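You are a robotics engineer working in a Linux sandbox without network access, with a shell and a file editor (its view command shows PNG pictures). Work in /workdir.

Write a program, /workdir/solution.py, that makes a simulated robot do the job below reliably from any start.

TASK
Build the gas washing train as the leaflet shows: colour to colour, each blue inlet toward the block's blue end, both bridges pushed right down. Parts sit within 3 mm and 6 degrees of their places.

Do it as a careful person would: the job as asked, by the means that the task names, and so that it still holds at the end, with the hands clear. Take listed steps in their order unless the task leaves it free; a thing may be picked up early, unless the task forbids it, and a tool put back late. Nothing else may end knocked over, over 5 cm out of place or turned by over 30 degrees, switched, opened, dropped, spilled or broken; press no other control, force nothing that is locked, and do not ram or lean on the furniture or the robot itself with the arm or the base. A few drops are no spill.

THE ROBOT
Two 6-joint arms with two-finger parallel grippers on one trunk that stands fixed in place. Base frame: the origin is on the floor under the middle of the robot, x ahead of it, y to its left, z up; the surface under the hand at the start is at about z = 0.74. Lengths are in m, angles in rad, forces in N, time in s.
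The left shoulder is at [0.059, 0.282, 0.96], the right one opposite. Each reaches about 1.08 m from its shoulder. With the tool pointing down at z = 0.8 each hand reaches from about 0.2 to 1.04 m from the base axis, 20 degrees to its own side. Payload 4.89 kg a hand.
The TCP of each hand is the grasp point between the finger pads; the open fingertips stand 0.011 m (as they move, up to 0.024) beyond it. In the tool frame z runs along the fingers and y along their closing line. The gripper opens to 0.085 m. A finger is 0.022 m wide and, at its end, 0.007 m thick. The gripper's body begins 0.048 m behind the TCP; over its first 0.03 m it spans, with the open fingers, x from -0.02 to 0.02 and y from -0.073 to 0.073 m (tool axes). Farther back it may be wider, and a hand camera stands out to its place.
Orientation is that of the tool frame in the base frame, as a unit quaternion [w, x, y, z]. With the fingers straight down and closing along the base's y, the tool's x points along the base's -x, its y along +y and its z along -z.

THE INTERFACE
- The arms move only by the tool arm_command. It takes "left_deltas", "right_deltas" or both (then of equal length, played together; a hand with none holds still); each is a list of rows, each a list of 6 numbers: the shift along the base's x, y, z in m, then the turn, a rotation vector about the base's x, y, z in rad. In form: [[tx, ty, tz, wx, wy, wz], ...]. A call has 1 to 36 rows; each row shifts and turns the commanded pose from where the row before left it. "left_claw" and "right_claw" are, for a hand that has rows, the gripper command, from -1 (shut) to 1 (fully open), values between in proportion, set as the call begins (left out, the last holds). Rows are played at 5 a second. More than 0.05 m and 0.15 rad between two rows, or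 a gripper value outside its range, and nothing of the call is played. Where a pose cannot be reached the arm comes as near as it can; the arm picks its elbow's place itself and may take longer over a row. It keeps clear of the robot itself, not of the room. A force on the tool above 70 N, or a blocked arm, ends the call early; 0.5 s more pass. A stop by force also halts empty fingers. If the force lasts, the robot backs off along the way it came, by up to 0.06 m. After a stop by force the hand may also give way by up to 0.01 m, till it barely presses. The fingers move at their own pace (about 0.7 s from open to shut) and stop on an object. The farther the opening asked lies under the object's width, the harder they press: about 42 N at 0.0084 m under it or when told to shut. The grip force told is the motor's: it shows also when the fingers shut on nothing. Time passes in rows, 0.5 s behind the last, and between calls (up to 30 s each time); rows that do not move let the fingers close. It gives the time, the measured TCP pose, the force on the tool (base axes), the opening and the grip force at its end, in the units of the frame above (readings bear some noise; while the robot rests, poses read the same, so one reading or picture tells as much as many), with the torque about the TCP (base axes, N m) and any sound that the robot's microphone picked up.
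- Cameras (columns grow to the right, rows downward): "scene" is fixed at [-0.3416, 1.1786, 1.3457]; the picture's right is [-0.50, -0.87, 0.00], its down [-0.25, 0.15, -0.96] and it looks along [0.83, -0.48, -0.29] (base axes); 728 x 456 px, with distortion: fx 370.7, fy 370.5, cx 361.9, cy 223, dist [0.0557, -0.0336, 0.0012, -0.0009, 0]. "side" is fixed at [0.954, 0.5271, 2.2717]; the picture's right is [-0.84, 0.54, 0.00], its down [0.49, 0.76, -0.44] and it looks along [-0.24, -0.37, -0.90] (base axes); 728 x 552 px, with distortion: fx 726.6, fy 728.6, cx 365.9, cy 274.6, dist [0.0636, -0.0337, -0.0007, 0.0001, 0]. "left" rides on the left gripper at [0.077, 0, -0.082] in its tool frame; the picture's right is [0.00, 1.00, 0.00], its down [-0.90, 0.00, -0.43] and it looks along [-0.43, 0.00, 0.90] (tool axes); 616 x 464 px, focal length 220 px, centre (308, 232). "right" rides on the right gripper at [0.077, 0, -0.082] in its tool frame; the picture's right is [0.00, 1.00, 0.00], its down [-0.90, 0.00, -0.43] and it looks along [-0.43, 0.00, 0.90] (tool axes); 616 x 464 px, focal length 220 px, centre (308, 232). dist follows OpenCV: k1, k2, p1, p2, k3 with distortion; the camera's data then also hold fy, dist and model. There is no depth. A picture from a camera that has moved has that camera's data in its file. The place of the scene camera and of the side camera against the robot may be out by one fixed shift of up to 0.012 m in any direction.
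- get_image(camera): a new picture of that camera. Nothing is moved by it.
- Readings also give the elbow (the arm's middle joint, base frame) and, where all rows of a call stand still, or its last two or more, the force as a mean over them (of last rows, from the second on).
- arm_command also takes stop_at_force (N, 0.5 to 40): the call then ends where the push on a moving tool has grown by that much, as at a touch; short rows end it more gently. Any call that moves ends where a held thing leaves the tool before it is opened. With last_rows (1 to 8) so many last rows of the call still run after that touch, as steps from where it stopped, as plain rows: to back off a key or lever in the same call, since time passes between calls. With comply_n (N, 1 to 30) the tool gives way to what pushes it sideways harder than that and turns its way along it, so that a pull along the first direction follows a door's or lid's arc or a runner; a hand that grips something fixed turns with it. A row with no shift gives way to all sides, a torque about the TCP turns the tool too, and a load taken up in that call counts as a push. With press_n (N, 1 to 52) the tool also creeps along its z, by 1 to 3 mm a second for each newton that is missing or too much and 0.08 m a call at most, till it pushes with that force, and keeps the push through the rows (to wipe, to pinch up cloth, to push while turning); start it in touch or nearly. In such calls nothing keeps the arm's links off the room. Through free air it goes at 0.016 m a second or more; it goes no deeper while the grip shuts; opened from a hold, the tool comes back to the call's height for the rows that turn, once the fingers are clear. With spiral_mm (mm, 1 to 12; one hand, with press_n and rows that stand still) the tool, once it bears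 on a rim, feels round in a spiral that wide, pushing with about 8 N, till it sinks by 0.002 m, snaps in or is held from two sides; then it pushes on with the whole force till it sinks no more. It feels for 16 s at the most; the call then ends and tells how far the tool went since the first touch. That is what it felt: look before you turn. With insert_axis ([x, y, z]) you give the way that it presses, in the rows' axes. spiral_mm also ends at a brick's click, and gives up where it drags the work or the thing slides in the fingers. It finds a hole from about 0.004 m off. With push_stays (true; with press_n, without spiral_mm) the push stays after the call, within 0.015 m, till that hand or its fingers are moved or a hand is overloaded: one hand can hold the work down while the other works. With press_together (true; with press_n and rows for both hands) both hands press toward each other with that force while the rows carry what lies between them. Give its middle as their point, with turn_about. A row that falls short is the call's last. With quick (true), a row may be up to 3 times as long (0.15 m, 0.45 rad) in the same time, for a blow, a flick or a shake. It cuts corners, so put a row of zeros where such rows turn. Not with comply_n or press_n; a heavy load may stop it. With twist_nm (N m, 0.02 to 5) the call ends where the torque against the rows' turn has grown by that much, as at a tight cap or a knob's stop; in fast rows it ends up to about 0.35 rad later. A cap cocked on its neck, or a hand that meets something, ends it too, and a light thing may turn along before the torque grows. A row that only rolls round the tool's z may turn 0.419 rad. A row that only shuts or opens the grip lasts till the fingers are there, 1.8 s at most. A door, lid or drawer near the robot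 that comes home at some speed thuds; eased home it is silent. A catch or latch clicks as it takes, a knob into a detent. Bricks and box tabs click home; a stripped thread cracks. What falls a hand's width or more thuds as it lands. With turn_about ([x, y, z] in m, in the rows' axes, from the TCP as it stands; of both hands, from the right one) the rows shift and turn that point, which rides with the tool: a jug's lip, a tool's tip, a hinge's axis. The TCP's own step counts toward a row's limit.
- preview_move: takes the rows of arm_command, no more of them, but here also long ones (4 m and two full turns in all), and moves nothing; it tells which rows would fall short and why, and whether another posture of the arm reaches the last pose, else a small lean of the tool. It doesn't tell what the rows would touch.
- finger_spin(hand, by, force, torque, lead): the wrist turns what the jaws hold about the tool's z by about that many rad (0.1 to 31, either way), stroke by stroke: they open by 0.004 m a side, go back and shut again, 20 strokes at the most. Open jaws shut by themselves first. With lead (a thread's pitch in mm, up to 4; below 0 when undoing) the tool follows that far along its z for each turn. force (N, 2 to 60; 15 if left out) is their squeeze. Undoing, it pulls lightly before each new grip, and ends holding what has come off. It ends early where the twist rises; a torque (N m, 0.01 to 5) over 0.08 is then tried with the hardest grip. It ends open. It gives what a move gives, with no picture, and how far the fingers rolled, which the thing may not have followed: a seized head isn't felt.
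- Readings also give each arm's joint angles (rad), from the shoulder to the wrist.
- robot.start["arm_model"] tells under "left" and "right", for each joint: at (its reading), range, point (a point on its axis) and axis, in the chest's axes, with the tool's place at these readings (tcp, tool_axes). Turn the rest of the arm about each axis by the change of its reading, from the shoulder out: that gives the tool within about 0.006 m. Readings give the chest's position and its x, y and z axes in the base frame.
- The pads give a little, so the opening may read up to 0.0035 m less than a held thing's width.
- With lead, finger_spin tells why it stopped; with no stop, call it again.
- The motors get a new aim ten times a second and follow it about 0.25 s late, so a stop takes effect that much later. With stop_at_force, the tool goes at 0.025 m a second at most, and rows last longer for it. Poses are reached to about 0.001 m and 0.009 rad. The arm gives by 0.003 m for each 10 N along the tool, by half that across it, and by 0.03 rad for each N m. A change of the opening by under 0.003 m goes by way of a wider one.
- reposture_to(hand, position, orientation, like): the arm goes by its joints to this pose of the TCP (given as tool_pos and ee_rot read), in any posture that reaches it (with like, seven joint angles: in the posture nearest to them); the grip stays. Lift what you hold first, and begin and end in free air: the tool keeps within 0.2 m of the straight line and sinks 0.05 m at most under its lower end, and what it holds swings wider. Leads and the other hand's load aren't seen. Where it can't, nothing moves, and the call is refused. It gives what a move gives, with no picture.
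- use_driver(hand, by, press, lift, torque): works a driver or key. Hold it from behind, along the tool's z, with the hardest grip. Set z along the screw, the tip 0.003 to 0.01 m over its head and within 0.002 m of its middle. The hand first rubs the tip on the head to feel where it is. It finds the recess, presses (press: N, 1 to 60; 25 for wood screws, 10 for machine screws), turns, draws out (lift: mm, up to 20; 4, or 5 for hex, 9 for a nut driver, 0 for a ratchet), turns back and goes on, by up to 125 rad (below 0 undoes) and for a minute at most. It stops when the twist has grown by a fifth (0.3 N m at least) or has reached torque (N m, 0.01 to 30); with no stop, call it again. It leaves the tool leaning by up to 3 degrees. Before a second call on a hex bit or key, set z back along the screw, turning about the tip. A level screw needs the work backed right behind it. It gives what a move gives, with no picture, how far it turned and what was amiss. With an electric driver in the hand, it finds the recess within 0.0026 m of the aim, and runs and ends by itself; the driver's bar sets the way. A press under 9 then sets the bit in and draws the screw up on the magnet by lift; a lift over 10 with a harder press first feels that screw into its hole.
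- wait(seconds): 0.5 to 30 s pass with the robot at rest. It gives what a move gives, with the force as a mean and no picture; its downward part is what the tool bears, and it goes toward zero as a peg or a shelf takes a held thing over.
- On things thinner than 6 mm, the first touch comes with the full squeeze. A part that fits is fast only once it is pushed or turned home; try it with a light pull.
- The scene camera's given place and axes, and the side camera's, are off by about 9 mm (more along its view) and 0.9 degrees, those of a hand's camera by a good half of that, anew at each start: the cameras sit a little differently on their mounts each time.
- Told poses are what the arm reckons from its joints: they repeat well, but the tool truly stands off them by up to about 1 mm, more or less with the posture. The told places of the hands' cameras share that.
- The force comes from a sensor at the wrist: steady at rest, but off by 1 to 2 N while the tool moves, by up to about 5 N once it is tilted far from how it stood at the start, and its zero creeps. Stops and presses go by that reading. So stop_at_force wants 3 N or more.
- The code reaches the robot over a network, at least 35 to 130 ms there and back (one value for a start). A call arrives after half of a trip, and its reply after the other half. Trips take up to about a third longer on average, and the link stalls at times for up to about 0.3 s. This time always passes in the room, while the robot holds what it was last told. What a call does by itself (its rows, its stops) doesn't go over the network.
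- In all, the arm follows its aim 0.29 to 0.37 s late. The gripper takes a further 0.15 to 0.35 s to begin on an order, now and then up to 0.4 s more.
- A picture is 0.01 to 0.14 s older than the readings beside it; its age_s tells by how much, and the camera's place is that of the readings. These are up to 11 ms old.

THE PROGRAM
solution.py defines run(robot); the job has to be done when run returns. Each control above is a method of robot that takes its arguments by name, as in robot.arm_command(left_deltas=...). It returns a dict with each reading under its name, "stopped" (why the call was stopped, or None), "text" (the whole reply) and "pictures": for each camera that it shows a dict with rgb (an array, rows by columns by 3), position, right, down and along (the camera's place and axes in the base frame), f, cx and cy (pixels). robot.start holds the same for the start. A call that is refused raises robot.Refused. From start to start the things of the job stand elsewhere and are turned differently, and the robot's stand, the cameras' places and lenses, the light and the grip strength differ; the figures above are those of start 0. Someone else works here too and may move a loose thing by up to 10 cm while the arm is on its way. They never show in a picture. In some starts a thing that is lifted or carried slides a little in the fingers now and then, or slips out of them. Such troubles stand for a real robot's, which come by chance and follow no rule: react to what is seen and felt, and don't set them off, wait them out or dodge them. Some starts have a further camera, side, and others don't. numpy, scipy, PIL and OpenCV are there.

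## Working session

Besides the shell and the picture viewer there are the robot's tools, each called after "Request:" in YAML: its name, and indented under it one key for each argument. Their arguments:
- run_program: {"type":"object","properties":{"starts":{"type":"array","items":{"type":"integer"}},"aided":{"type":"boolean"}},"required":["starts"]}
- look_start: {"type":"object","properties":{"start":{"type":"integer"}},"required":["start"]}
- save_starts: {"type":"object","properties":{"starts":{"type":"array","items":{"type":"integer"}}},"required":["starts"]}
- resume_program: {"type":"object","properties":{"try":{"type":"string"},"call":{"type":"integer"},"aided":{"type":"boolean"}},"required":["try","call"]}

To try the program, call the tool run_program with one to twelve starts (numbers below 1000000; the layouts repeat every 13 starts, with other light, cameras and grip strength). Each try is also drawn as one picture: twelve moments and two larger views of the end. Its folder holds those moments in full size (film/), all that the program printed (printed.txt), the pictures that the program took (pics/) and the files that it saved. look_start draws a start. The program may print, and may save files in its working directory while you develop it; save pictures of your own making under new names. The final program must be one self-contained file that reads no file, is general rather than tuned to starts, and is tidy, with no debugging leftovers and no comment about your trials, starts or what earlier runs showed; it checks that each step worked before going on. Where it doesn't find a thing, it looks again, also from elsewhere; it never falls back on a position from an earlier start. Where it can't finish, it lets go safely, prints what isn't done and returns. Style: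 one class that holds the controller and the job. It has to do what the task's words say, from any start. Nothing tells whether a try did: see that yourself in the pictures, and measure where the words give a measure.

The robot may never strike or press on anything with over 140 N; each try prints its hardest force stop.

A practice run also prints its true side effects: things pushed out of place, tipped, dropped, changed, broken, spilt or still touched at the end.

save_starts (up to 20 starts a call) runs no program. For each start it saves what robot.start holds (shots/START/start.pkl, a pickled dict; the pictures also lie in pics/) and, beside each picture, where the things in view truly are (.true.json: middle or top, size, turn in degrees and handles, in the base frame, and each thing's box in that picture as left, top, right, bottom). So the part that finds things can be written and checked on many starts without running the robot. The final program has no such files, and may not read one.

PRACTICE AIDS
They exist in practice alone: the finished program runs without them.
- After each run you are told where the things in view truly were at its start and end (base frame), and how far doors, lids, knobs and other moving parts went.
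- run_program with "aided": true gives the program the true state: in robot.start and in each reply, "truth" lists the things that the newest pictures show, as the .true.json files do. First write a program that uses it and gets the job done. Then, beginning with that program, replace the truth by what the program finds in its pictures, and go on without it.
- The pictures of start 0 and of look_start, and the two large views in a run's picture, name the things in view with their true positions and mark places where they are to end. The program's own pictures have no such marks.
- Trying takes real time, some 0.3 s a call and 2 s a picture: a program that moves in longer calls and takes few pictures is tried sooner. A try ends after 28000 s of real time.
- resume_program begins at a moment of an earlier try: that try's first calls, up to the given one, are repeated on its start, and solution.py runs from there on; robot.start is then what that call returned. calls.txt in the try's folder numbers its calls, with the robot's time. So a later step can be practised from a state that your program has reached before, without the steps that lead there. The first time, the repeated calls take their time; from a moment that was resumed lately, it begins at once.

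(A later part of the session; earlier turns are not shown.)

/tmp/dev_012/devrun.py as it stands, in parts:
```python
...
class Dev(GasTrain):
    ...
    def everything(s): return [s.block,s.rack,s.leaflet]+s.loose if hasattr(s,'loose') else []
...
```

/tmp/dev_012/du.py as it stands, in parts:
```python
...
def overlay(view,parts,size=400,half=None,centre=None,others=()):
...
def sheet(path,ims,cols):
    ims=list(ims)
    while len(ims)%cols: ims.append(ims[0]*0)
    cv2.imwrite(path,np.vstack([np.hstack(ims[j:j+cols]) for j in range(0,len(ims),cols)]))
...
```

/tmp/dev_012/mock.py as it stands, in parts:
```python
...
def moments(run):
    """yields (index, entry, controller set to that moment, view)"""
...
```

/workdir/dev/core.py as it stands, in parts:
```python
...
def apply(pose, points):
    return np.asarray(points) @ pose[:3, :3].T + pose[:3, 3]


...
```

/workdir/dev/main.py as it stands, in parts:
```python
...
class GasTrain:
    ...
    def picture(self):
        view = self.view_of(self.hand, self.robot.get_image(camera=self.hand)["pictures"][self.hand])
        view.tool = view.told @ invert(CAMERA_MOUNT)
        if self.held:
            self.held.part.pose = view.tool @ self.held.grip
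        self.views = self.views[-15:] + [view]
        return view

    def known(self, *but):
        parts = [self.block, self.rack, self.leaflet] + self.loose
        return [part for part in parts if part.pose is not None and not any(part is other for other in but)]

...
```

```bash
cd /workdir; sed -n 231,560p dev/main.py
```

```text
                self.travel(poses[index])
                views.append(self.picture())
                costs += 3 * ramp(sights @ sights[index], 0.7, 0.95)
        return views

    def find_standing(self, part, views, near, reach, slack=None):
        """Searches the views for the block, the rack or the leaflet; tells whether it is there."""
        trials = [moved(part, guess, slack) for guess in
                  standing_guesses(part, views, np.maximum(near - reach, (0.1, -np.inf, 0)), near + reach)]
        for trial in trials:
            trial.pose[2, 3] = self.table
            refine([trial], views, self.known(part), (7, 4, 2, 1.5))
        best = max(trials, key=lambda trial: trial.support * (trial.samples > 100), default=None)
        self.note("standing", best)
        if best is None or best.samples <= 100 or best.support < part.needs:
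            return False
        part.pose = upright(np.r_[best.pose[:2, 3], self.table], yaw_of(best.pose))
        return True

    def fitted(self, part, guess, views, reaches=(4, 2.5, 1.5, 1.5)):
        """The part's pose that suits the views best near a guess, with .support 0 if it cannot lie there."""
        others = self.known(part)
        trial = moved(part, guess, np.r_[ANY_POSE[:5], FREE * (part.kind != "bottle")])
        if tilt_of(guess) < 0.06 and (part.kind == "bottle" or any(near_pose(guess, seat) for seat in self.seats(part))):
            trial = moved(part, upright(guess[:3, 3], yaw_of(guess)), part.settled)
        refine([trial], views, others, reaches)
        if part.kind != "head" and tilt_of(trial.pose) > 0.9:
            flipped = moved(trial, trial.pose @ frame(turn(X * np.pi), 2 * part.anchor * Z))
            refine([flipped], views, others, reaches[1:])
            for option in (trial, flipped) if part.kind == "bridge" else ():
                bow = placed(option.pose[None], np.pad(part.solids[4].skin, ((0, 0), (0, 1))))
                option.support -= 0.2 * ramp(clearance(bow, obstacles_of(others), self.table)[0], 2 * MM, 10 * MM)
            trial = max(trial, flipped, key=lambda option: option.support)
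        sunk = clearance(placed(trial.pose[None], part.skin), [], self.table)[0] < -4 * MM
        if sunk or trial.samples < 20 or tilt_of(trial.pose) > 2.2:
            trial.support = 0.0
        return trial

    def find_loose(self, parts, views, near, reach):
        """Searches the views round a place for these parts; those that are not there lose their pose."""
        earlier = [part.pose for part in parts]
        for part in parts:
            part.pose = None
        volume = tone_volume(views, self.known(), np.r_[near[:2] - reach, self.table + 2 * MM],
                             np.r_[near[:2] + reach, self.table + 0.175])
        for part, before in zip(parts, earlier):
            guesses = [pose for pose in [before] + self.seats(part) if pose is not None]
            if part.kind == "bottle":
                guesses += upright_guesses(part, volume, self.table, 2)
            elif part.kind == "head":
                guesses += upright_guesses(part, volume, self.table + 0.1, 1)
                guesses += upright_guesses(part, volume, self.table + (SOCKET_FLOOR + BOTTLE_TOP) * MM, 1)
            guesses += tumbled_guesses(part, volume, self.table, 6 if part.kind == "head" else 12)
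            trials = [self.fitted(part, guess, views) for guess in guesses]
            trials = [trial for trial in trials if trial.support > part.needs and self.apart(trial, self.known())]
            if part.kind == "bridge" and all(bridge.pose is None for bridge in self.bridges):
                trials = [trial for trial in trials if any(self.apart(trial, [other]) for other in trials)] or trials
            best = max(trials, key=lambda trial: trial.support * min(trial.samples / 150, 1) ** 0.3, default=None)
            part.pose, part.checked, part.lost = best and best.pose, False, False
            self.note("found", best or part)

    def apart(self, part, others):
        """Whether none of the part's coloured pieces lies inside an opaque piece of another thing."""
        spots = apply(part.pose, [body.centre for body in part.solids if body.tone == part.tone] or [part.anchor])
        thin = [body for other in others for body in other.solids if body.clear or body.radius < 12 * MM]
        return clearance(np.pad(spots, ((0, 0), (0, 1)))[None], obstacles_of(others, thin))[0] > 3 * MM

    def calibrate(self):
        """Finds how the camera really sits on the hand, from the block seen from several sides."""
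        views = self.circle(self.block.pose[:3, 3] + Z * BLOCK_TOP * MM, (0.2, -0.15, 0.2, -0.15, 0.2))
        trial, trim = moved(self.block, self.block.pose, (FREE, FREE, FREE, 0, 0, FREE)), self.trims[self.hand]
        refine([trial], views, self.known(self.block), (12, 8, 5, 3, 2, 1.5), trim)
        if abs(trial.pose[2, 3] - self.table) < 3 * MM:
            trial.pose[2, 3], trial.slack[2] = self.table, 0
        refine([trial], views, self.known(self.block), (2, 1.5, 1.5), trim)
        self.note("calibrated", trial, step_between(np.eye(4), trim), len(views))
        if trial.support < 0.75 or len(views) < 3:
            trim[:] = np.eye(4)
            raise RuntimeError("the block is not where it was seen")
        self.block.pose, self.table = trial.pose, trial.pose[2, 3]
        self.calibrated.add(self.hand)

    def find_block(self):
        """Looks for the block with both hands, if need be turning them and moving them to other places."""
        rough = (FREE, FREE, 0.01, 0.02, 0.02, FREE)
        for yaw in (None, 0.0, -1.2, 1.2, -2.4, 2.4):
            for hand in HANDS[::-1]:
                self.hand = hand
                pose = frame(tool_down(yaw or 0), np.r_[self.tool()[:2, 3], self.table + SURVEY_HEIGHT + 0.06])
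                if yaw is not None and self.route(self.tool(), pose, OPEN) is not None:
                    self.travel(pose)
                view = self.picture()
                if self.find_standing(self.block, [view], view.told[:3, 3], 0.75, rough):
                    return
        raise RuntimeError("the block is not to be seen")

    def survey(self):
        """Finds everything afresh, from above the block and the rack and, if parts are missing, from elsewhere."""
        self.views, before = [], self.block.pose
        train = [part for part in self.loose if self.entered(part) and not self.holds(part)]
        if self.hand in self.calibrated:
            self.circle(self.block.pose[:3, 3], (0.1, 0, 0.1, 0))
        if not self.views or not self.find_standing(self.block, self.views, self.block.pose[:3, 3], 0.3):
            self.calibrated.clear()
            self.find_block()
            self.views = []
            hand = min(HANDS, key=lambda hand: np.linalg.norm(self.shoulder(hand) - self.block.pose[:3, 3]))
            self.hand = HANDS[hand == "left"]
            self.use(hand)
        for part in train:
            part.pose = self.block.pose @ invert(before) @ part.pose
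        middle = self.block.pose[:3, 3]
        if self.find_standing(self.rack, self.views, middle, 0.6):
            self.circle(self.rack.pose[:3, 3] + Z * 0.03, (0, 0, 0, 0))
            self.find_standing(self.rack, self.views, self.rack.pose[:3, 3], 0.15)
            middle = (middle + self.rack.pose[:3, 3]) / 2
        self.find_standing(self.leaflet, self.views, middle, 0.8)
        sought = [part for part in self.loose if not self.holds(part) and (part.lost or not self.entered(part))]
        last_seen = [part.pose for part in sought]
        self.find_loose(sought, self.views, middle, 0.55)
        places = [pose[:3, 3] for part, pose in zip(sought, last_seen) if part.pose is None and pose is not None]
        for place in places + list(middle + ring(4) * 0.2):
            missing = [part for part in self.loose if part.pose is None]
            if missing:
                views = self.circle(np.r_[place[:2], self.table], (0.1, 0, 0.1, 0))
                self.find_loose(missing, views or self.views, place, 0.35)
        self.table_points += [part.pose[:3, 3] for part in self.known()]

    def align(self, views):
        """Measures the block anew in these views, and moves what stands in it along."""
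        block = self.block
        trial = moved(block, block.pose, (0.5 * MM, 0.5 * MM, 0.1 * MM, 0, 0, 0.004))
        refine([trial], views, self.known(block), (3, 2, 1.5))
        self.note("   block", trial)
        if trial.samples > 50 and trial.support < 0.4:
            raise RuntimeError("the block has moved")
        change = trial.pose @ invert(block.pose)
        for part in [block] + [part for part in self.loose if self.entered(part) and not self.holds(part)]:
            part.pose = change @ part.pose

    def confirm(self, views, near, *but):
        """Makes sure that the things round a place are still where they were."""
        for part in self.known(self.leaflet, *but):
            if np.linalg.norm(part.pose[:3, 3] - near) < 0.2 and not self.entered(part):
                trial = moved(part, part.pose, (2 * MM,) * 3 + (0.02,) * 3)
                refine([trial], views, self.known(part), (3, 2, 1.5))
                if trial.samples > (14 if part.kind == "bottle" else 50) and trial.support < 0.25:
                    self.note("moved", trial)
                    raise RuntimeError(f"the {part.name} has moved")

    def measure(self, part, views):
        """Finds a part at or near the place where it should be."""
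        before = part.pose
        best = self.fitted(part, before, views, (7, 4, 2.5, 1.5, 1.5))
        self.note("measure", best)
        if best.support > part.needs + 0.1:
            part.pose = best.pose
        else:
            self.find_loose([part], views, apply(before, part.anchor), 0.14)
        if part.pose is None:
            part.pose, part.lost = before, True
            raise RuntimeError(f"the {part.name} is not where it was")
        part.checked = True

    def inspect(self, part):
        """Measures a part from close by, and checks its neighbours."""
        if part.pose is None:
            raise RuntimeError(f"the {part.name} is not to be seen")
        views = self.close_ups(part, 1 if part.kind == "bottle" and tilt_of(part.pose) < 0.05 else 2)
        if self.entered(part):
            self.align(views)
        self.measure(part, views)
        self.confirm(views, part.pose[:3, 3], part)

    # Where the parts belong

    def pairs(self):
        """The neighbouring heads that are on their bottles."""
        return [pair for pair in zip(self.heads, self.heads[1:]) if all(map(self.entered, pair))]

    def seats(self, part):
        """The poses in which a part is in its place; a bridge has one for each pair of heads."""
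        if part.kind == "bridge":
            return [span(first.pose[:3, 3], second.pose[:3, 3], BRIDGE_SEAT * MM) for first, second in self.pairs()]
        height = SOCKET_FLOOR + BOTTLE_TOP * (part.kind == "head")
        return [self.block.pose @ shift(np.array([(COLOURS.index(part.colour) - 1) * PITCH, 0, height]) * MM)]

    def seat(self, part):
        """The place that a part is in or, failing that, the first one that is vacant."""
        seats = self.seats(part)
        if part.kind == "bridge":
            other = self.bridges[part is self.bridges[0]]
            seats = [seat for seat in seats if not near_pose(other.pose, seat)]
        return min(seats, key=lambda seat: not near_pose(part.pose, seat), default=None)

    def entered(self, part):
        return hasattr(part, "entries") and part.pose is not None and near_pose(part.pose, self.seat(part))

    def hosts(self, part):
        """The loose parts that a part goes into or onto."""
        if part.kind == "bridge":
            return min(self.pairs(), key=lambda pair: sum(np.sum((head.pose - part.pose)[:2, 3] ** 2) for head in pair))
        return [bottle for bottle in self.bottles if part.kind == "head" and bottle.colour == part.colour]

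    def covered(self, part):
        return any(host is part for other in self.loose if self.entered(other) for host in self.hosts(other))

    def errors(self, part):
        """How far a part is off its place: sideways, in height, in tilt and in its turn."""
        offset = invert(self.seat(part)) @ part.pose
        period = {"bottle": 1e-6, "head": 2 * np.pi, "bridge": np.pi}[part.kind]
        return np.array([np.hypot(*offset[:2, 3]), abs(offset[2, 3]), tilt_of(offset),
                         abs((yaw_of(offset) + period / 2) % period - period / 2)])

    def in_place(self, part):
        """A part is set right once if it is off by more than its own close limits; then the job's tolerance holds."""
        if not part.checked or self.holds(part) or not self.entered(part):
            return False
        return self.covered(part) or np.all(self.errors(part) < (TOLERANCE if part.adjusted else part.limits))

    # Planning

    def exits(self, part):
        """Ways, as lists of shifts, by which a part comes free of what it rests on or stands in."""
        obstacles, axis = obstacles_of(self.known(part)), part.pose[:3, 2]
        resting = piece_gaps(placed(part.pose[None], part.skin), obstacles)[:, 0]
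        standing = tilt_of(part.pose) < 0.3
        held = standing and resting.min() < -2.5 * MM
        ways = [[axis * 0.15]] if held else [[Z * 0.15], [unit(axis + Z) * 0.15]]
        ways += [[Z * 0.006, Z * 0.006 + out * far, Z * 0.15 + out * far] for far in (0.025, 0.06)
                 for out in ([axis] * (not standing) + list(ring(8))) * (not held)]
        found = []
        for way in ways:
            shifts = np.vstack([np.linspace(a, b, int(np.linalg.norm(b - a) / 0.005) + 2)[1:]
                                for a, b in zip([0 * Z] + way, way)])
            gaps = piece_gaps(placed(np.array([shift(step) @ part.pose for step in shifts]), part.skin), obstacles)
            allowed = np.where(held & (resting < -2.5 * MM), -1, np.minimum(resting - 1.5 * MM, 1.5 * MM))
            clear = np.flatnonzero((gaps.min(0) > 0.012) & (shifts[:, 2] > 0.018))
            end = clear[0] + 1 if len(clear) else len(shifts)
            scraping = np.max(allowed[:, None] - gaps[:, :end], initial=0)
            found.append(Record(shifts=shifts[:end], cost=0.3 * len(way) + scraping / (2 * MM)))
        return sorted(found, key=lambda way: way.cost)[:4]

    def stroke_costs(self, hand, poses, width, opening, shifts, obstacles):
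        """What it costs to reach these gripping poses with open fingers and to move from them with shut ones."""
        costs = np.where(lean_of(poses) < MOST_LEAN, lean_of(poses) ** 2, np.inf)
        gaps = np.ones(len(poses))
        stations = [(poses @ shift(-Z * back), opening) for back in (0, BACK_OFF, 0.02, 0.045)]
        stations += [(shift(step) @ poses, width) for step in [0 * Z] + list(shifts[::-max(len(shifts) // 4, 1)])]
        for station, gape in stations:
            live = np.flatnonzero(np.isfinite(costs) & (gaps > 1 * MM))
            costs[live[~self.free(station[live], hand)]] = np.inf
            live = live[np.isfinite(costs[live])]
            gaps[live] = np.minimum(gaps[live], self.gaps(station[live], obstacles, gape, hand))
        return costs + tightness(gaps)

    def picks(self, part, hand, handles, exits):
        """The grips by which a hand can take a part where it is, the best first."""
        obstacles, picks = obstacles_of(self.known(part)), []
        for grip in handles:
            poses, best = part.pose @ grip.poses, {}
            for way, (spare, extra) in itertools.product(exits, ((0.016, 0), (0.008, 0.4))):
                open_ = np.array([index for index in range(len(poses))
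                                  if index not in best or best[index].cost > grip.costs[index] + way.cost + extra + 1.2], int)
                costs = self.stroke_costs(hand, poses[open_], grip.width, grip.width + spare, way.shifts, obstacles)
                for index, cost in zip(open_, costs + grip.costs[open_] + way.cost + extra):
                    if cost < (best[index].cost if index in best else np.inf):
                        best[index] = Record(part=part, hand=hand, cost=cost, width=grip.width, exit=way.shifts,
                                             opening=grip.width + spare, grip=invert(grip.poses[index]),
                                             basis=grip.frames[index], fits=grip.fits[index])
            picks += best.values()
        for pick in picks:
            pick.cost += sum(1.5 for tried in part.failed if np.abs(tried - pick.grip)[:3, :3].max() < 0.35)
        return sorted(picks, key=lambda pick: pick.cost)

    def pairings(self, picks, goals, goal_costs, entry):
        """Yields (pick, goal) for which the part can also be put down, the cheapest first."""
        if not picks or not len(goals):
            return
        part, hand = picks[0].part, picks[0].hand
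        skip = self.hosts(part)[0].solids[1:] if part.kind == "head" else ()
        obstacles = obstacles_of(self.known(part), skip)
        poses = (goals[None] @ invert(np.array([pick.grip for pick in picks]))[:, None]).reshape(-1, 4, 4)
        base = (np.array([pick.cost for pick in picks])[:, None] + goal_costs).ravel()
        widths = np.repeat([pick.width for pick in picks], len(goals))
        order = np.argsort(base + lean_of(poses) ** 2)
        order = order[lean_of(poses[order]) < MOST_LEAN]
        shifts = np.linspace(0, entry, 5)[1:, None] * Z
        for first in range(0, min(len(order), 6000), 500):
            batch = order[first:first + 500]
            costs = base[batch]
            for width in np.unique(widths[batch]):
                same = widths[batch] == width
                costs[same] += self.stroke_costs(hand, poses[batch[same]], width, width + 0.01, shifts, obstacles)
            for index in np.argsort(costs)[:min(np.isfinite(costs).sum(), 25)]:
                pick, goal = divmod(batch[index], len(goals))
                yield Record(**{**vars(picks[pick]), "cost": costs[index], "goal": goals[goal], "entry": entry, "turn": None})

    def connected(self, plan):
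        """Whether the arm has a free way from lifting the part to above its goal."""
        start = shift(plan.exit[-1]) @ plan.part.pose @ invert(plan.grip)
        goal = shift(Z * plan.entry) @ plan.goal @ invert(plan.grip)
        return self.route(start, goal, plan.width, plan, plan.hand) is not None

    def plan_fitting(self, part, picks):
        """A plan that takes the part to its place; a head may go in turned, to be set right afterwards."""
        yaws = np.arange(0, 2 * np.pi, np.pi if part.kind == "bridge" else np.pi / 12)
        goals = np.array([self.seat(part) @ upright((0, 0, 0), yaw) for yaw in yaws])
        costs = (part.kind == "head") * (yaws > 0) * (0.8 - 0.1 * np.cos(yaws))
        plans = self.pairings([pick for pick in picks if pick.fits][:80], goals, costs, part.entries[0])
        plan = next((plan for plan in itertools.islice(plans, 40) if self.connected(plan)), None)
        if plan:
            plan.turn = yaw_of(invert(self.seat(part)) @ plan.goal)
        return plan

    def resting_places(self, part):
        """Poses on the table, among the things known to stand on it, in which a part can be left."""
        corners = np.array(self.table_points)[:, :2]
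        sides = ConvexHull(corners).equations
        spots = np.array(list(itertools.product(*(np.arange(low, high, 0.035) for low, high in
                                                  zip(corners.min(0), corners.max(0))))))
        spots = spots[(spots @ sides[:, :2].T + sides[:, 2]).max(1) < -0.04]
        rests = [frame(rotation, -rotation @ part.anchor * (1, 1, 0) - Z * (part.skin[:, :3] @ rotation[2]).min())
                 for rotation in resting_turns(part)]
        poses = np.array([upright((x, y, self.table), yaw) @ rest for x, y in spots for rest in rests
                          for yaw in np.arange(12) * np.pi / 6]).reshape(-1, 4, 4)
        gaps = clearance(placed(poses, part.skin[::4]), obstacles_of(self.known(part)), far=0.07)
        return poses[gaps > 0.025], 2 * ramp(gaps[gaps > 0.025], 0.07, 0.025)

    def plan_setting_down(self, part, picks, onward):
```

```bash
cd /workdir; sed -n 561,900p dev/main.py
```

```text
        """A plan that moves a part to a free spot; with onward, one from where it can be fitted."""
        poses, costs = self.resting_places(part)
        costs = costs + self.chance.uniform(0, 0.5, len(costs))
        chosen = np.argsort(costs)[:150]
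        start, plans, seen = part.pose, [], []
        for plan in itertools.islice(self.pairings(picks[:40], poses[chosen], costs[chosen], 0.04), 120):
            if any(np.array_equal(plan.goal, goal) for goal in seen) or not (self.held or self.connected(plan)):
                continue
            seen.append(plan.goal)
            if not onward:
                return plan
            part.pose = plan.goal
            handles = part.handles[:2 if part.kind == "bridge" else 1]
            after = self.plan_fitting(part, self.picks(part, self.hand, handles, self.exits(part)[:1]))
            part.pose = start
            if after:
                plan.cost += after.cost
                plans.append(plan)
            if len(plans) > 4 or len(seen) > 30:
                break
        return min(plans, key=lambda plan: plan.cost, default=None)

    def plan(self, part):
        """The next transfer that brings a part nearer to its place; it has a .turn if it ends there."""
        hands, exits = (self.hand, HANDS[self.hand == "left"]), self.exits(part)
        for hand in hands:
            for handles, bearable in ((part.handles[:1], 3.6), (part.handles, 4.5)):
                picks = self.picks(part, hand, handles, exits)
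                direct = self.plan_fitting(part, picks)
                if direct and direct.cost < bearable:
                    return direct
            detour = self.plan_setting_down(part, picks, True)
            if direct and (not detour or direct.cost < detour.cost):
                return direct
            if detour:
                return detour
        blockers = [other for other in self.loose if other.pose is not None and not self.entered(other)
                    and np.linalg.norm(other.pose[:3, 3] - part.pose[:3, 3]) < 0.15]
        blockers.sort(key=lambda other: np.linalg.norm(other.pose[:3, 3] - part.pose[:3, 3]))
        for other, hand in itertools.product(blockers, hands):
            plan = self.plan_setting_down(other, self.picks(other, hand, other.handles, self.exits(other)), False)
            if plan:
                return plan
        raise RuntimeError(f"the {part.name} cannot be gripped")

    # Handling

    def slide(self, step, stride, force):
        """Shifts the tool in rows of this length; tells whether it got there without meeting that force."""
        return self.follow(straight(np.eye(4), shift(step), stride), stop_at_force=force)

    def set_fingers(self, width):
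        self.follow(self.tool()[None], width)

    def grip_holds(self):
        """Whether the fingers hold the part by the piece that was planned."""
        return -3.5 * MM < self.width() - self.held.width < 2.5 * MM

    def grasp(self, plan):
        part = plan.part
        self.travel(part.pose @ invert(plan.grip) @ shift(-Z * BACK_OFF), plan.opening)
        view = self.picture()
        trial = moved(part, part.pose, (0.5 * MM, 0.5 * MM, 0.3 * MM, 0.002, 0.002, 0.002))
        refine([trial], [view], self.known(part), (3, 2, 1.5))
        self.note("hover", trial, step_between(part.pose, trial.pose) * 1000)
        if trial.support < 0.3 and trial.samples > 10:
            raise RuntimeError(f"the {part.name} has moved")
        self.confirm([view], part.pose[:3, 3], part)
        part.pose = trial.pose
        grip = part.pose @ invert(plan.grip)
        above = grip @ shift(-Z * (BACK_OFF - 0.01))
        part.failed.append(plan.grip)
        if not self.follow(np.vstack([straight(view.tool, above, 0.005), straight(above, grip, 0.005)[1:]]),
                           stop_at_force=6):
            raise RuntimeError(f"the fingers met something at the {part.name}")
        self.held, plan.lifted, part.checked = plan, False, False
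        self.set_fingers(0)
        if not self.grip_holds():
            raise RuntimeError(f"the fingers missed the {part.name}")

    def lift(self):
        plan, start = self.held, self.tool()
        if not self.follow(np.array([shift(step) for step in [0 * Z] + list(plan.exit)]), stop_at_force=12):
            self.set_fingers(0)
            if self.grip_holds():
                self.slide((start - self.tool())[:3, 3], 2 * MM, 5)
            raise RuntimeError(f"the {plan.part.name} did not come free")
        plan.exit, plan.lifted = [0 * Z], True
        self.gauge()

    def gauge(self):
        """Measures in one picture how the part sits in the fingers; a bottle seen end on shows only its slide."""
        plan, view = self.held, self.picture()
        part, others = plan.part, self.known(plan.part)
        visible = np.eye(6)[2] if part.kind == "bottle" and plan.grip[2, 2] < -0.9 else np.ones(6)
        firm = moved(part, part.pose, visible * (0.3 * MM, 0.3 * MM, 0.2 * MM, 0.004, 0.004, 0.02))
        firm.basis = plan.basis
        firm.solids = [Record(**{**vars(body), "tone": "any"}) if body.tone == "white" else body for body in part.solids]
        trials = []
        refine([firm], [view], others, (3, 2, 1.5))
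        for pivot, slide in itertools.product((0, -0.15, 0.15), (0, -4 * MM, 4 * MM)):
            guess = part.pose @ plan.basis @ twist(visible * (0, 0, slide, 0, pivot, 0)) @ invert(plan.basis)
            trials.append(moved(firm, guess, visible * (3 * MM, 0.3 * MM, 3 * MM, 0.02, 0.1, 0.1)))
            refine(trials[-1:], [view], others, (8, 5, 3, 2, 1.5))
            if max(firm.support, trials[-1].support) > 0.75:
                break
        slipped = max(trials, key=lambda trial: trial.support)
        best = slipped if slipped.support > firm.support + 0.08 else firm
        self.note("gauge", best, "%.2f %.2f" % (firm.support, slipped.support), step_between(part.pose, slipped.pose) * 1000)
        if not self.grip_holds() or best.support < 0.35 and (plan.fits or best.samples > 60):
            raise RuntimeError(f"the {part.name} has slipped")
        if best.support >= 0.35:
            part.pose, plan.grip = best.pose, invert(view.tool) @ best.pose
        return view

    def goal_of(self, plan):
        """Where the held part meets its hosts, with the turn that the plan gives it."""
        part, hosts = plan.part, self.hosts(plan.part)
        seat = min(self.seats(part), key=lambda seat: np.linalg.norm(seat[:3, 3] - plan.goal[:3, 3]))
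        if part.kind == "head":
            seat[:2, 3] = hosts[0].pose[:2, 3]
        elif part.kind == "bridge" and not self.entered(part):
            tips = [apply(head.pose, np.array([side * NIPPLE_X, 0, NIPPLE_TOP]) * MM) for head, side in zip(hosts, (1, -1))]
            seat = span(*tips, (BRIDGE_SEAT - NIPPLE_TOP) * MM)
        return seat @ upright((0, 0, 0), plan.turn)

    def line_up(self, plan, height, aside=0 * Z):
        """Brings the held part to stand straight above its place; returns how high it is."""
        part = plan.part
        for _ in range(4):
            view = self.gauge()
            self.align([view])
            for host in self.hosts(part):
                trial = moved(host, host.pose, np.multiply((0.2 * MM, 0.2 * MM, 0, 0, 0, 0.005), 1 if host.checked else 4))
                refine([trial], [view], self.known(host), (2, 1.5) if host.checked else (4, 2, 1.5))
                self.note("   host", trial, step_between(host.pose, trial.pose) * 1000)
                host.pose = trial.pose
            error = step_between(part.pose, shift(Z * height + aside) @ self.goal_of(plan))
            self.note("   error", error * 1000)
            error[np.abs(error) < (0.25 * MM, 0.25 * MM, 1 * MM, 0.01, 0.01, 9 if part.kind == "bottle" else 0.012)] = 0
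            part.pose = frame(turn(error[3:]) @ part.pose[:3, :3], part.pose[:3, 3] + error[:3])
            if error.any() and not self.follow(straight(view.tool, part.pose @ invert(plan.grip), 0.004), stop_at_force=6):
                raise RuntimeError(f"the {part.name} met something above its place")
            if np.linalg.norm(error[:2]) < part.play and abs(error[2]) < 2 * MM and np.linalg.norm(error[3:]) < 0.03:
                break
        return part.pose[2, 3] - self.goal_of(plan)[2, 3]

    def press_home(self, plan, height):
        """Lowers the held part and, where it needs that, feels it in or pushes it down; tells whether it is in."""
        part, bottom = plan.part, self.tool()[2, 3] - height
        self.slide(-Z * (height + 3 * MM), 1.2 * MM, 5)
        left = self.tool()[2, 3] - bottom
        if part.pushed[0] < left < part.pushed[1] and part.kind == "bottle":
            self.follow(self.tool()[None], press_n=9, spiral_mm=4, insert_axis=[0, 0, -1])
        elif part.pushed[0] < left < part.pushed[1]:
            self.slide(-Z * (left + 9 * MM), 1 * MM, 15)
        self.gauge()
        self.note("   left", left * 1000, (self.tool()[2, 3] - bottom) * 1000, (part.pose - self.goal_of(plan))[2, 3] * 1000)
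        return (part.pose - self.goal_of(plan))[2, 3] < part.home and tilt_of(part.pose) < 0.12

    def release(self):
        """Opens the fingers a little and draws them back."""
        if self.held:
            self.set_fingers(max(self.held.width, self.width()) + 0.01)
            self.held = None
        self.slide(-self.tool()[:3, 2] * BACK_OFF, 0.005, 8)

    def fit(self, plan):
        """Carries the held part to its place and puts it in; where it meets a rim, tries again a little aside."""
        part = plan.part
        self.travel(shift(Z * plan.entry) @ plan.goal @ invert(plan.grip))
        for height, lower in zip(part.entries, part.entries[1:]):
            if not self.slide(Z * (lower - self.line_up(plan, height)), 0.004, 5):
                raise RuntimeError(f"the {part.name} met something above its place")
        swing = unit(np.cross(Z, self.tool()[:3, 1])) * 2.2 * part.play
        for along, across in ((0, 0), (1, 0), (-1, 0), (0, 1), (0, -1), (2, 0), (-2, 0)):
            height = self.line_up(plan, part.entries[-1], along * swing + across * np.cross(Z, swing))
            top = self.tool()[2, 3]
            if self.press_home(plan, height):
                return
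            for host in self.hosts(part):
                host.checked = False
            self.slide(Z * (top - self.tool()[2, 3]), 0.004, 25)
        raise RuntimeError(f"the {part.name} does not go in")

    def set_down(self, plan):
        """Carries the held part to a free spot and lowers it until it rests on the table."""
        self.travel(shift(Z * plan.entry) @ plan.goal @ invert(plan.grip))
        self.confirm([self.picture()], plan.goal[:3, 3], plan.part)
        if self.slide(-Z * (plan.entry - 0.012), 3 * MM, 4):
            self.slide(-Z * 0.04, 1.2 * MM, 3)

    def deliver(self):
        """Puts the held part in its place if it is due and the grip allows it, and else on a free spot."""
        pick, part = self.held, self.held.part
        plan = (pick.due and self.plan_fitting(part, [pick]) or pick.onward and self.plan_setting_down(part, [pick], True)
                or self.plan_setting_down(part, [pick], False))
        if not plan:
            raise RuntimeError(f"there is no room to put the {part.name} down")
        self.note("DELIVER", plan.turn, plan.goal[:3, 3] * 1000, "lean", lean_of(plan.goal @ invert(plan.grip)))
        self.held, plan.tries = plan, pick.tries + 1
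        if plan.turn is None:
            self.set_down(plan)
        else:
            self.fit(plan)
        part.pose = plan.goal if plan.turn is None else self.goal_of(plan)
        part.failed, part.adjusted = [], 0
        self.release()

    def adjust(self, part):
        """Grips a part that is in its place from above, and turns and pushes it right."""
        arm, obstacles = self.arms[self.hand], obstacles_of(self.known(part))
        lift, seat = shift(Z * 1.5 * MM * (part.kind != "bridge")), self.seat(part)
        own_turn = yaw_of(invert(seat) @ part.pose)
        own_turn = {"bottle": own_turn, "head": 0, "bridge": np.pi * round(own_turn / np.pi)}[part.kind]
        height = max((part.pose - seat)[2, 3], 0)
        goal, plans = seat @ upright(Z * height, own_turn), []
        for pick in self.picks(part, self.hand, part.handles[:1], [Record(shifts=[lift[:3, 3]], cost=0)])[:40]:
            joints = joints_for(arm, lift @ np.array([part.pose, goal]) @ invert(pick.grip))
            if pick.grip[2, 2] < -0.99 and np.isfinite(joints).all():
                poses = sweep(arm, *joints, 0.02)
                if self.free(poses).all() and self.gaps(poses, obstacles, pick.width + 0.01).min() > 1 * MM:
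                    plans.append(Record(**vars(pick), goal=goal, turn=own_turn, total=pick.cost + 0.02 * len(poses)))
        part.adjusted += 1
        if not plans:
            raise RuntimeError(f"the {part.name} cannot be set right")
        plan = min(plans, key=lambda plan: plan.total)
        self.note("ADJUST", part)
        self.grasp(plan)
        self.slide(lift[:3, 3], 1 * MM, 25)
        self.follow(sweep(arm, *joints_for(arm, lift @ np.array([part.pose, goal]) @ invert(plan.grip)), 0.025))
        if self.press_home(plan, self.line_up(plan, height + lift[2, 3])):
            part.pose = self.goal_of(plan)
        self.release()

    def fetch(self, part):
        """Picks up the part, or else a thing that is in its way."""
        plan = self.plan(part)
        self.note("PLAN", plan.part, plan.hand, plan.turn, plan.cost, "lean", lean_of(plan.part.pose @ invert(plan.grip)),
                  lean_of(plan.goal @ invert(plan.grip)))
        if plan.hand != self.hand or plan.part is not part:
            self.use(plan.hand)
            self.inspect(plan.part)
        plan.due, plan.onward, plan.tries = plan.turn is not None, plan.part is part, 0
        self.grasp(plan)
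        self.lift()

    def retreat(self):
        """Gets clear after a step has failed; a part that has been lifted stays in the fingers if it can."""
        plan = self.held
        if plan and plan.lifted:
            self.set_fingers(0)
        if plan and plan.lifted and self.width() > 1.5 * MM:
            self.slide(Z * np.clip(self.table + 0.26 - self.tool()[2, 3], 1 * MM, 0.15), 0.005, 25)
            plan.due &= self.grip_holds() and plan.tries < 2
        elif plan or self.tool()[2, 3] < self.table + 0.2:
            self.release()

    def review(self):
        """Looks the whole train over; a part that is not as it was left has to be checked again."""
        views = self.close_ups(self.heads[1], 3)
        self.align(views)
        for part in self.loose:
            trial = moved(part, part.pose, (0.3 * MM,) * 3 + (0.003,) * 3)
            refine([trial], views, self.known(part), (2, 1.5))
            part.checked = trial.support > 0.5 and np.linalg.norm((trial.pose - part.pose)[:3, 3]) < 1.5 * MM
            self.note("RESULT", trial, part.checked, self.errors(part) * 1000)

    def unfinished(self):
        return [part for part in self.loose if not self.in_place(part)]

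    def advance(self):
        """Takes the next step with the first part, in the leaflet's order, that is not in its place."""
        part = self.unfinished()[0]
        if not part.checked:
            self.inspect(part)
        elif self.entered(part) and part.adjusted < 3:
            self.adjust(part)
        else:
            self.fetch(part)

    def build(self):
        """Works through the leaflet's steps, each time from what is seen; returns when all is in place."""
        astray, reviewed, setbacks = True, False, 0
        for _ in range(160):
            try:
                if astray:
                    self.retreat()
                    self.survey()
                    astray = False
                elif self.held:
                    self.deliver()
                    reviewed = False
                elif self.unfinished():
                    self.advance()
                elif reviewed:
                    break
                else:
                    self.review()
                    reviewed = True
            except (RuntimeError, ValueError, self.robot.Refused) as setback:
                print(f"Looking again: {setback}.")
                self.note("SETBACK", setback)
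                astray, reviewed, setbacks = True, False, setbacks + 1
                if setbacks > PATIENCE:
                    break

    def let_go(self):
        """Leaves a part that is still held on a free spot or, failing that, on whatever lies under it."""
        try:
            if self.held and self.held.lifted and self.width() > 1.5 * MM:
                self.held.due = self.held.onward = False
                self.deliver()
        except (RuntimeError, self.robot.Refused):
            if self.held:
                self.slide(-Z * (self.tool()[2, 3] - self.table), 3 * MM, 3)
        if self.held or self.tool()[2, 3] < self.table + 0.2:
            self.release()

    def work(self):
        """Does the job, leaves the hands clear and tells what is not done."""
        self.build()
        try:
            self.let_go()
            self.park()
        except (RuntimeError, self.robot.Refused) as setback:
            print(f"The arm stays where it is: {setback}.")
        names = [part.name for part in self.unfinished()]
        print(f"Not done: {', '.join(names)} not in place." if names else "The gas washing train is built.")


def run(robot):
    GasTrain(robot).work()
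```

```bash
cd /workdir; cat dev/devrun.py dev/mock.py dev/du.py dev/build.py dev/ed.py dev/t12.py dev/n.sh
```

```text
# development wrapper: logging around the real class
import sys,pickle,time,traceback
import numpy as np
from main import *
import main
main.PATIENCE=4
np.set_printoptions(precision=1,suppress=True,linewidth=200)
def fmt(w):
    if isinstance(w,Record) and hasattr(w,'solids'):
        if w.pose is None: return f'<{w.name} none>'
        R=w.pose[:3,:3]
        return '<%s %s yaw %.1f tilt %.1f sup %.2f/%d>'%(w.name,np.round(w.pose[:3,3]*1000,1),np.degrees(yaw_of(w.pose)),np.degrees(np.arccos(np.clip(R[2,2],-1,1))),w.support,w.samples)
    if isinstance(w,(float,np.floating)): return '%.4g'%w
    return str(w)
class Dev(GasTrain):
    def __init__(s,robot):
        s.log=[]; s.t0=time.time(); s.calls=0; s.out=sys.stdout if type(robot).__name__=='Mock' else open('notes.txt','w')
        super().__init__(robot)
    def note(s,*w):
        if w[0]=='SETBACK' and not isinstance(w[1],RuntimeError): print(traceback.format_exc(),file=s.out)
        print('[%d p%d t%.0f]'%(s.calls,len(s.log)-1,s.reading['time_s']),*map(fmt,w),flush=True,file=s.out)
    def view_of(s,hand,picture):
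        v=super().view_of(hand,picture); v.index=len(s.log)
        s.log.append(dict(hand=hand,picture=picture,reading={k:v for k,v in s.reading.items() if k not in('pictures','arm_model')},calibrated=hand in s.calibrated,
            held=s.held and dict(vars(s.held),part=[p is s.held.part for p in s.everything()].index(True)),
            poses=[None if p.pose is None else p.pose.copy() for p in s.everything()]))
        return v
    def everything(s): return [s.block,s.rack,s.leaflet]+s.loose if hasattr(s,'loose') else []
    def picture(s):
        s.calls+=1; return super().picture()
    def follow(s,poses,width=None,**o):
        s.calls+=(len(poses)+35)//36
        ok=super().follow(poses,width,**o); r=s.reading; h=s.hand
        extra=[l[:90] for l in r['text'].split('\n') if not l.startswith(('left_','right_','chest','time','stopped')) and 'joints allow' not in l]
        if not ok or extra or width==0: s.note('  move',len(poses),o.get('stop_at_force'),r[h+'_tool_pos'],'F',r[h+'_ft_force'],'w',r[h+'_width'],(r['stopped'] or '').replace('(right hand): the force on the tool changed by as much as was asked','F').split('; the commanded')[0],extra or '')
        return ok
    def save(s):
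        pickle.dump(dict(log=s.log,trims=s.trims,table=s.table,start={k:v for k,v in s.robot.start.items() if k!='truth'},poses=[p.pose for p in s.everything()]),open('log.pkl','wb'))
        print('real time %.0f s, cpu %.0f s'%(time.time()-s.t0,time.process_time()))
def develop(robot,job=None):
    j=Dev(robot)
    try: (job or Dev.work)(j)
    except Exception as e:
        j.note(traceback.format_exc()); print('EXC',repr(e))
    j.save()
import sys,pickle; sys.path.insert(0,'/workdir/dev')
from devrun import *
class Mock:
    def __init__(s,start):
        s.start=pickle.load(open(f'/workdir/shots/{start}/start.pkl','rb')); s.r=dict(s.start)
    def arm_command(s,**k):
        for h in HANDS:
            if h+'_deltas' in k:
                w,x,y,z=s.r[h+'_ee_rot']; R=Rotation.from_quat([x,y,z,w]); p=np.array(s.r[h+'_tool_pos'])
                for row in k[h+'_deltas']:
                    assert np.linalg.norm(row[:3])<.05 and np.linalg.norm(row[3:])<.15,row
                    p=p+row[:3]; R=Rotation.from_rotvec(row[3:])*R
                x,y,z,w=R.as_quat(); s.r=dict(s.r); s.r[h+'_ee_rot']=[w,x,y,z]; s.r[h+'_tool_pos']=list(p)
                s.r['time_s']+=len(k[h+'_deltas'])*.2+.5
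                if h+'_claw' in k: s.r[h+'_width']=(k[h+'_claw']+1)/2*OPEN
        s.r['stopped']=None; s.r['text']='time'; return s.r
    def get_image(s,camera): return {'pictures':s.start['pictures']}
def replay(run,upto=None):
    """controller with the logged views of a run"""
    D=pickle.load(open(f'/workdir/runs/{run}/log.pkl','rb'))
    m=Mock.__new__(Mock); m.start=D['start']; m.r=dict(D['start']); j=Dev(m); j.D=D
    for h in HANDS: j.trims[h][:]=D['trims'][h]
    j.table=D['table']; j.all=list(j.views)
    for e in D['log'][2:upto]:
        j.reading=m.r=e['reading']; j.hand=e['hand']; j.calibrated.add(e['hand']); j.all.append(j.view_of(e['hand'],e['picture']))
    j.views=j.all[-16:]
    for p,q in zip(j.everything(),D['poses'] if upto is None or upto>=len(D['log']) else D['log'][upto]['poses']): p.pose=q
    return j
CENTRE={'bottle':52.5,'bridge':23,'red head':3.5,'yellow head':-16.5,'green head':-16.5}
def against(part,pose,T):
    """distance (mm) from the nearest true thing of that name, tilt difference"""
    c=apply(pose,[0,0,CENTRE.get(part.name,CENTRE.get(part.kind))*MM])
    C=[t for t in T if t['name'].split()[-1]==part.kind and (part.colour or 'glass') in t['name'] and 'wash' not in t['name']]
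    t=min(C,key=lambda t:np.linalg.norm(c-t['centre']))
    return 1000*np.linalg.norm(c-t['centre']),np.degrees(np.arccos(np.clip(pose[2,2],-1,1)))-t['tilt']
def centre_error(part,pose,T):
    c=apply(pose,[0,0,CENTRE.get(part.name,CENTRE.get(part.kind))*MM])
    C=[t for t in T if t['name'].split()[-1]==part.kind and (part.colour or 'glass') in t['name'] and 'wash' not in t['name']]
    if not C: return None
    t=min(C,key=lambda t:np.linalg.norm(c-t['centre']))
    return 1000*(c-t['centre']),t
def moments(run):
    """yields (index, entry, controller set to that moment, view)"""
    j=replay(run,2)
    for i,e in enumerate(j.D['log']):
        if i<2: continue
        j.reading=j.robot.r=e['reading']; j.hand=e['hand']; j.calibrated.add(e['hand'])
        for p,q in zip(j.everything(),e['poses']): p.pose=q
        j.held=e['held'] and Record(**{**e['held'],'part':j.everything()[e['held']['part']]})
        j.robot.get_image=lambda camera,e=e:{'pictures':{camera:e['picture']}}
        j.log=[]
        yield i,e,j
# dev utilities
import pickle,cv2,numpy as np,sys
from core import *
from xl import R_of
np.set_printoptions(precision=4,suppress=True,linewidth=170)
def mkview(h,st,p,trim,gains=None):
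    if gains is None: gains=white_gains(p['rgb'])
    image=p['rgb'].astype('f4')*gains
    C=np.c_[p['right'],p['down'],p['along']]; C=Rotation.from_matrix(C).as_matrix()
    dark=(cv2.blur(p['rgb'].max(2),(3,3))<50).astype('u1'); dark[:260]=0
    dark=cv2.morphologyEx(dark,cv2.MORPH_OPEN,np.ones((7,7),'u1'))
    op=1-cv2.dilate(dark,np.ones((25,25),'u1')); op[:4]=op[-4:]=0; op[:,:4]=op[:,-4:]=0
    return Record(hand=h,told=frame(C,p['position']),trim=trim,image=image,maps=tone_maps(image),open=op.astype('f4'),focal=p['f'],centre=np.array([p['cx']-.5,p['cy']-.5]),
      tool=frame(R_of(st[h+'_ee_rot']),st[h+'_tool_pos']),width=st[h+'_width'])
def loadviews(run,trims):
    L=pickle.load(open(f'/workdir/runs/{run}/log.pkl','rb'))
    g={}
    for h,st,r in L: g.setdefault(h,[]).append(white_gains(r['pictures'][h]['rgb']))
    return [mkview(h,st,r['pictures'][h],trims[h],np.median(g[h],0)) for h,st,r in L]
def mkpart(solids,marks,pose,slack=None):
    return Record(solids=solids,marks=marks,pose=pose,basis=np.eye(4),slack=np.array(slack if slack is not None else [FREE]*6,float))
def overlay(view,parts,size=400,half=None,centre=None,others=()):
    G=[g for p in parts for g in outlines(p,view,[o for o in list(parts)+list(others) if o is not p])]
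    if centre is None:
        px=np.vstack([g[2] for g in G]) if G else pixels_of(view,parts[0].pose[None,:3,3])
        c=(px.min(0)+px.max(0))/2; half=half or max(px.max(0)-px.min(0))/2+12
    else: c=pixels_of(view,np.array(centre))
    k=size/2/half
    M=np.array([[k,0,size/2-k*c[0]],[0,k,size/2-k*c[1]]])
    im=cv2.warpAffine(np.clip(view.image[...,::-1],0,255).astype('u1'),M,(size,size),flags=cv2.INTER_CUBIC)
    for tone,P,px,n in G:
        for q in px: cv2.circle(im,tuple(np.int32(((q-c)*k+size/2)*16)),14,(255,0,255) if tone!='red' else (0,255,0),-1,cv2.LINE_AA,4)
    return im
def sheet(path,ims,cols):
    ims=list(ims)
    while len(ims)%cols: ims.append(ims[0]*0)
    cv2.imwrite(path,np.vstack([np.hstack(ims[j:j+cols]) for j in range(0,len(ims),cols)]))
def residuals(part,views,others=()):
    out={}
    for v in views:
        for k,(tone,P,px,n) in enumerate(outlines(part,v,list(others))):
            m,s=find_edges(v,tone,px,n,2)
            out.setdefault(tone,[]).extend(m[s>.3])
    return {t:(round(float(np.median(m)),2),round(float(np.median(np.abs(m))),2),len(m)) for t,m in out.items() if len(m)}
def shape_fit(build,params,pose,views,others=(),fixed=(),iters=6,slack=None):
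    """alternate: joint GN over pose and shape parameters (mm)."""
    params=dict(params); names=[k for k in params if k not in fixed]
    for it in range(iters):
        part=build(params); part.pose=pose
        if slack is not None: part.slack=np.array(slack,float)
        reach=3 if it<2 else 1.5
        refine([part],views,others,reaches=(reach,)); pose=part.pose
        rows=[];ms=[];ws=[]
        var=[]
        for k in names:
            q=dict(params); q[k]+=0.02; p2=build(q); p2.pose=pose; var.append(p2)
        for j in range(6):
            p2=build(params); e=np.zeros(6); e[j]=2e-5 if j<3 else 4e-4; p2.pose=pose@twist(e); var.append(p2)
        from scipy.spatial import cKDTree
        for v in views:
            G=outlines(part,v,list(others))
            if not G: continue
            px=np.vstack([g[2] for g in G]); n=np.vstack([g[3] for g in G])
            E=[find_edges(v,g[0],g[2],g[3],reach) for g in G]
            J=[]
            for p2 in var:
                G2=outlines(p2,v,list(others)); px2=np.vstack([g[2] for g in G2]); n2=np.vstack([g[3] for g in G2])
                d,i=cKDTree(np.c_[px2,n2]).query(np.c_[px,n])
                J.append(np.where(d<0.3,np.sum((px2[i]-px)*n,1),0)/0.02)
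            rows.append(np.array(J).T); ms.append(np.concatenate([e[0] for e in E])); ws.append(ramp(np.concatenate([e[1] for e in E]),.12,.45))
        J=np.vstack(rows); m=np.concatenate(ms); w=np.concatenate(ws); s=np.zeros(J.shape[1])
        reg=np.ones(len(s))*.5
        if slack is not None: reg[-6:]=[.5 if a>1e-4 else 1e9 for a in slack]
        for sc in (1.5,1,.6,.5):
            r=w/(1+((m-J@s)/sc)**2)**2
            H=J.T@(J*r[:,None])+np.diag(reg); s=np.linalg.solve(H,J.T@(r*m))
        for k,d in zip(names,s): params[k]+=d
        pose=pose@twist(s[-6:]*np.r_[[1e-3]*3,[.02]*3])
    sd=np.sqrt(np.diag(np.linalg.inv(H)))*.5
    print({k:'%.2f±%.2f'%(params[k],d) for k,d in zip(names,sd)},'pos',pose[:3,3],'sup %.2f'%part.support)
    part=build(params); part.pose=pose
    return params,part
"""dev/build.py [dev]: writes solution.py, either the single-file program or a frozen copy with logging."""
import ast,re,sys
names=['core','kin','parts','search','space','main']
src={n:open(f'/workdir/dev/{n}.py').read() for n in names}
head='''"""Builds the gas washing train: bottles into the block, heads onto the bottles, bridges onto the heads.

Every thing is a small model of convex pieces. Its pose is found by fitting the model's outline to pictures of
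the hand cameras; grips and ways are chosen against the same models, and each step is measured afterwards.
"""
import functools
import itertools
from types import SimpleNamespace as Record

import cv2
import numpy as np
from scipy import ndimage
from scipy.spatial import ConvexHull
from scipy.spatial.transform import Rotation
'''
titles={'core':'Poses, shapes and edge fitting','kin':'Arm kinematics','parts':'Models of the things','search':'Searching pictures','space':'Gripper shape, clearance and grips','main':'The robot and the job'}
body=''
for n in names:
    t=re.sub(r'^(import|from) .*\n','',src[n],flags=re.M).strip('\n')
    body+=f'\n\n# {titles[n]}\n\n'+('\n' if t.startswith(('def ','class ')) else '')+t+'\n'
text=head+body
if 'dev' in sys.argv:
    d=re.sub(r'^(from main import \*|import main)\n','',open('/workdir/dev/devrun.py').read(),flags=re.M).replace('main.PATIENCE','PATIENCE')
    text+='\n'+d+'\ndef run(robot): develop(robot)\n'+''.join(open(a).read() for a in sys.argv[2:])
else:
    lines=text.split('\n'); drop=set()
    for node in ast.walk(ast.parse(text)):
        if isinstance(node,ast.Expr) and isinstance(node.value,ast.Call) and getattr(node.value.func,'attr','')=='note': drop|=set(range(node.lineno-1,node.end_lineno))
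        if isinstance(node,ast.FunctionDef) and node.name=='note': drop|=set(range(node.lineno-1,node.end_lineno+1))
    text='\n'.join(l for i,l in enumerate(lines) if i not in drop)
compile(text,'solution.py','exec')
open('/workdir/solution.py','w').write(text); print(len(text.split('\n')),'lines; longest',max(map(len,text.split('\n'))))
import re
def sub(path,old,new):
    path='/workdir/dev/'+path+'.py'; s=open(path).read(); assert s.count(old)==1,(old,s.count(old)); open(path,'w').write(s.replace(old,new))
def method(name,new,path='/workdir/dev/main.py'):
    s=open(path).read(); m=re.search(r'^    def %s\(.*?(?=^    def |^    # |^\n\ndef )'%name,s,flags=re.M|re.S); assert m,name
    open(path,'w').write(s[:m.start()]+(new.strip('\n')+'\n\n' if new else '')+s[m.end():])
import sys; sys.path.insert(0,'dev')
from mock import *
from du import overlay,sheet
ims=[]; size=int(sys.argv[1]); half=float(sys.argv[2]); cols=int(sys.argv[3])
for a in sys.argv[4:]:
    run,ks=a.split(':'); ks=list(map(int,ks.split(',')))
    for i,e,j in moments(run):
        if i in ks:
            v=j.picture()
            if j.held:
                p=j.held.part; c=apply(p.pose,p.anchor); P=[p]
            else: P=j.known(j.leaflet,j.rack,j.block); c=camera_pose(v)[:3,3]+camera_pose(v)[:3,2]*.2
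            im=overlay(v,P,size=size,half=half,centre=c,others=[q for q in j.known() if not any(q is r for r in P)]); cv2.putText(im,run[4:]+':%d'%i,(5,20),0,.6,(0,255,255),2); ims.append(im)
sheet('v/a.png',ims,cols)
#!/bin/bash
# n.sh run from to [extra exclusions]
grep -v "   host\|   block\|  move${4:+\\|$4}" /workdir/runs/$1/notes.txt | awk -v a=$2 -v b=$3 '{n=substr($1,2)+0} n>=a&&n<=b' | sed 's/  */ /g; s/ tilt / t/; s/ yaw / y/; s/ sup / s/' | cut -c1-150
```

```bash
cd /workdir; cat > dev/t25.py <<'E'
import sys; sys.path.insert(0,'dev')
from mock import *
from du import overlay,sheet
# t25.py size half cols RUN:i=partindex,...   (0 block 1 rack 2 leaflet 3-5 bottles 6-8 heads 9-10 bridges)
ims=[]; size=int(sys.argv[1]); half=float(sys.argv[2]); cols=int(sys.argv[3])
for a in sys.argv[4:]:
    run,ks=a.split(':'); ks=[tuple(map(int,k.split('='))) for k in ks.split(',')]
    for i,e,j in moments(run):
        for k,n in ks:
            if i==k:
                v=j.picture(); p=j.everything()[n]
                im=overlay(v,[p],size=size,half=half,centre=apply(p.pose,getattr(p,'anchor',Z*.03)),others=j.known(p)); cv2.putText(im,run[4:]+':%d'%i,(5,20),0,.6,(0,255,255),2); ims.append(im)
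        if i>max(ks)[0]: break
sheet('v/a.png',ims,cols)
E
python3 dev/t25.py 380 70 4 016_start31:30=4,49=9 016_start32:19=4 016_start35:19=4 016_start37:20=4,78=5,48=4,67=5
```

```text
(no output)
```

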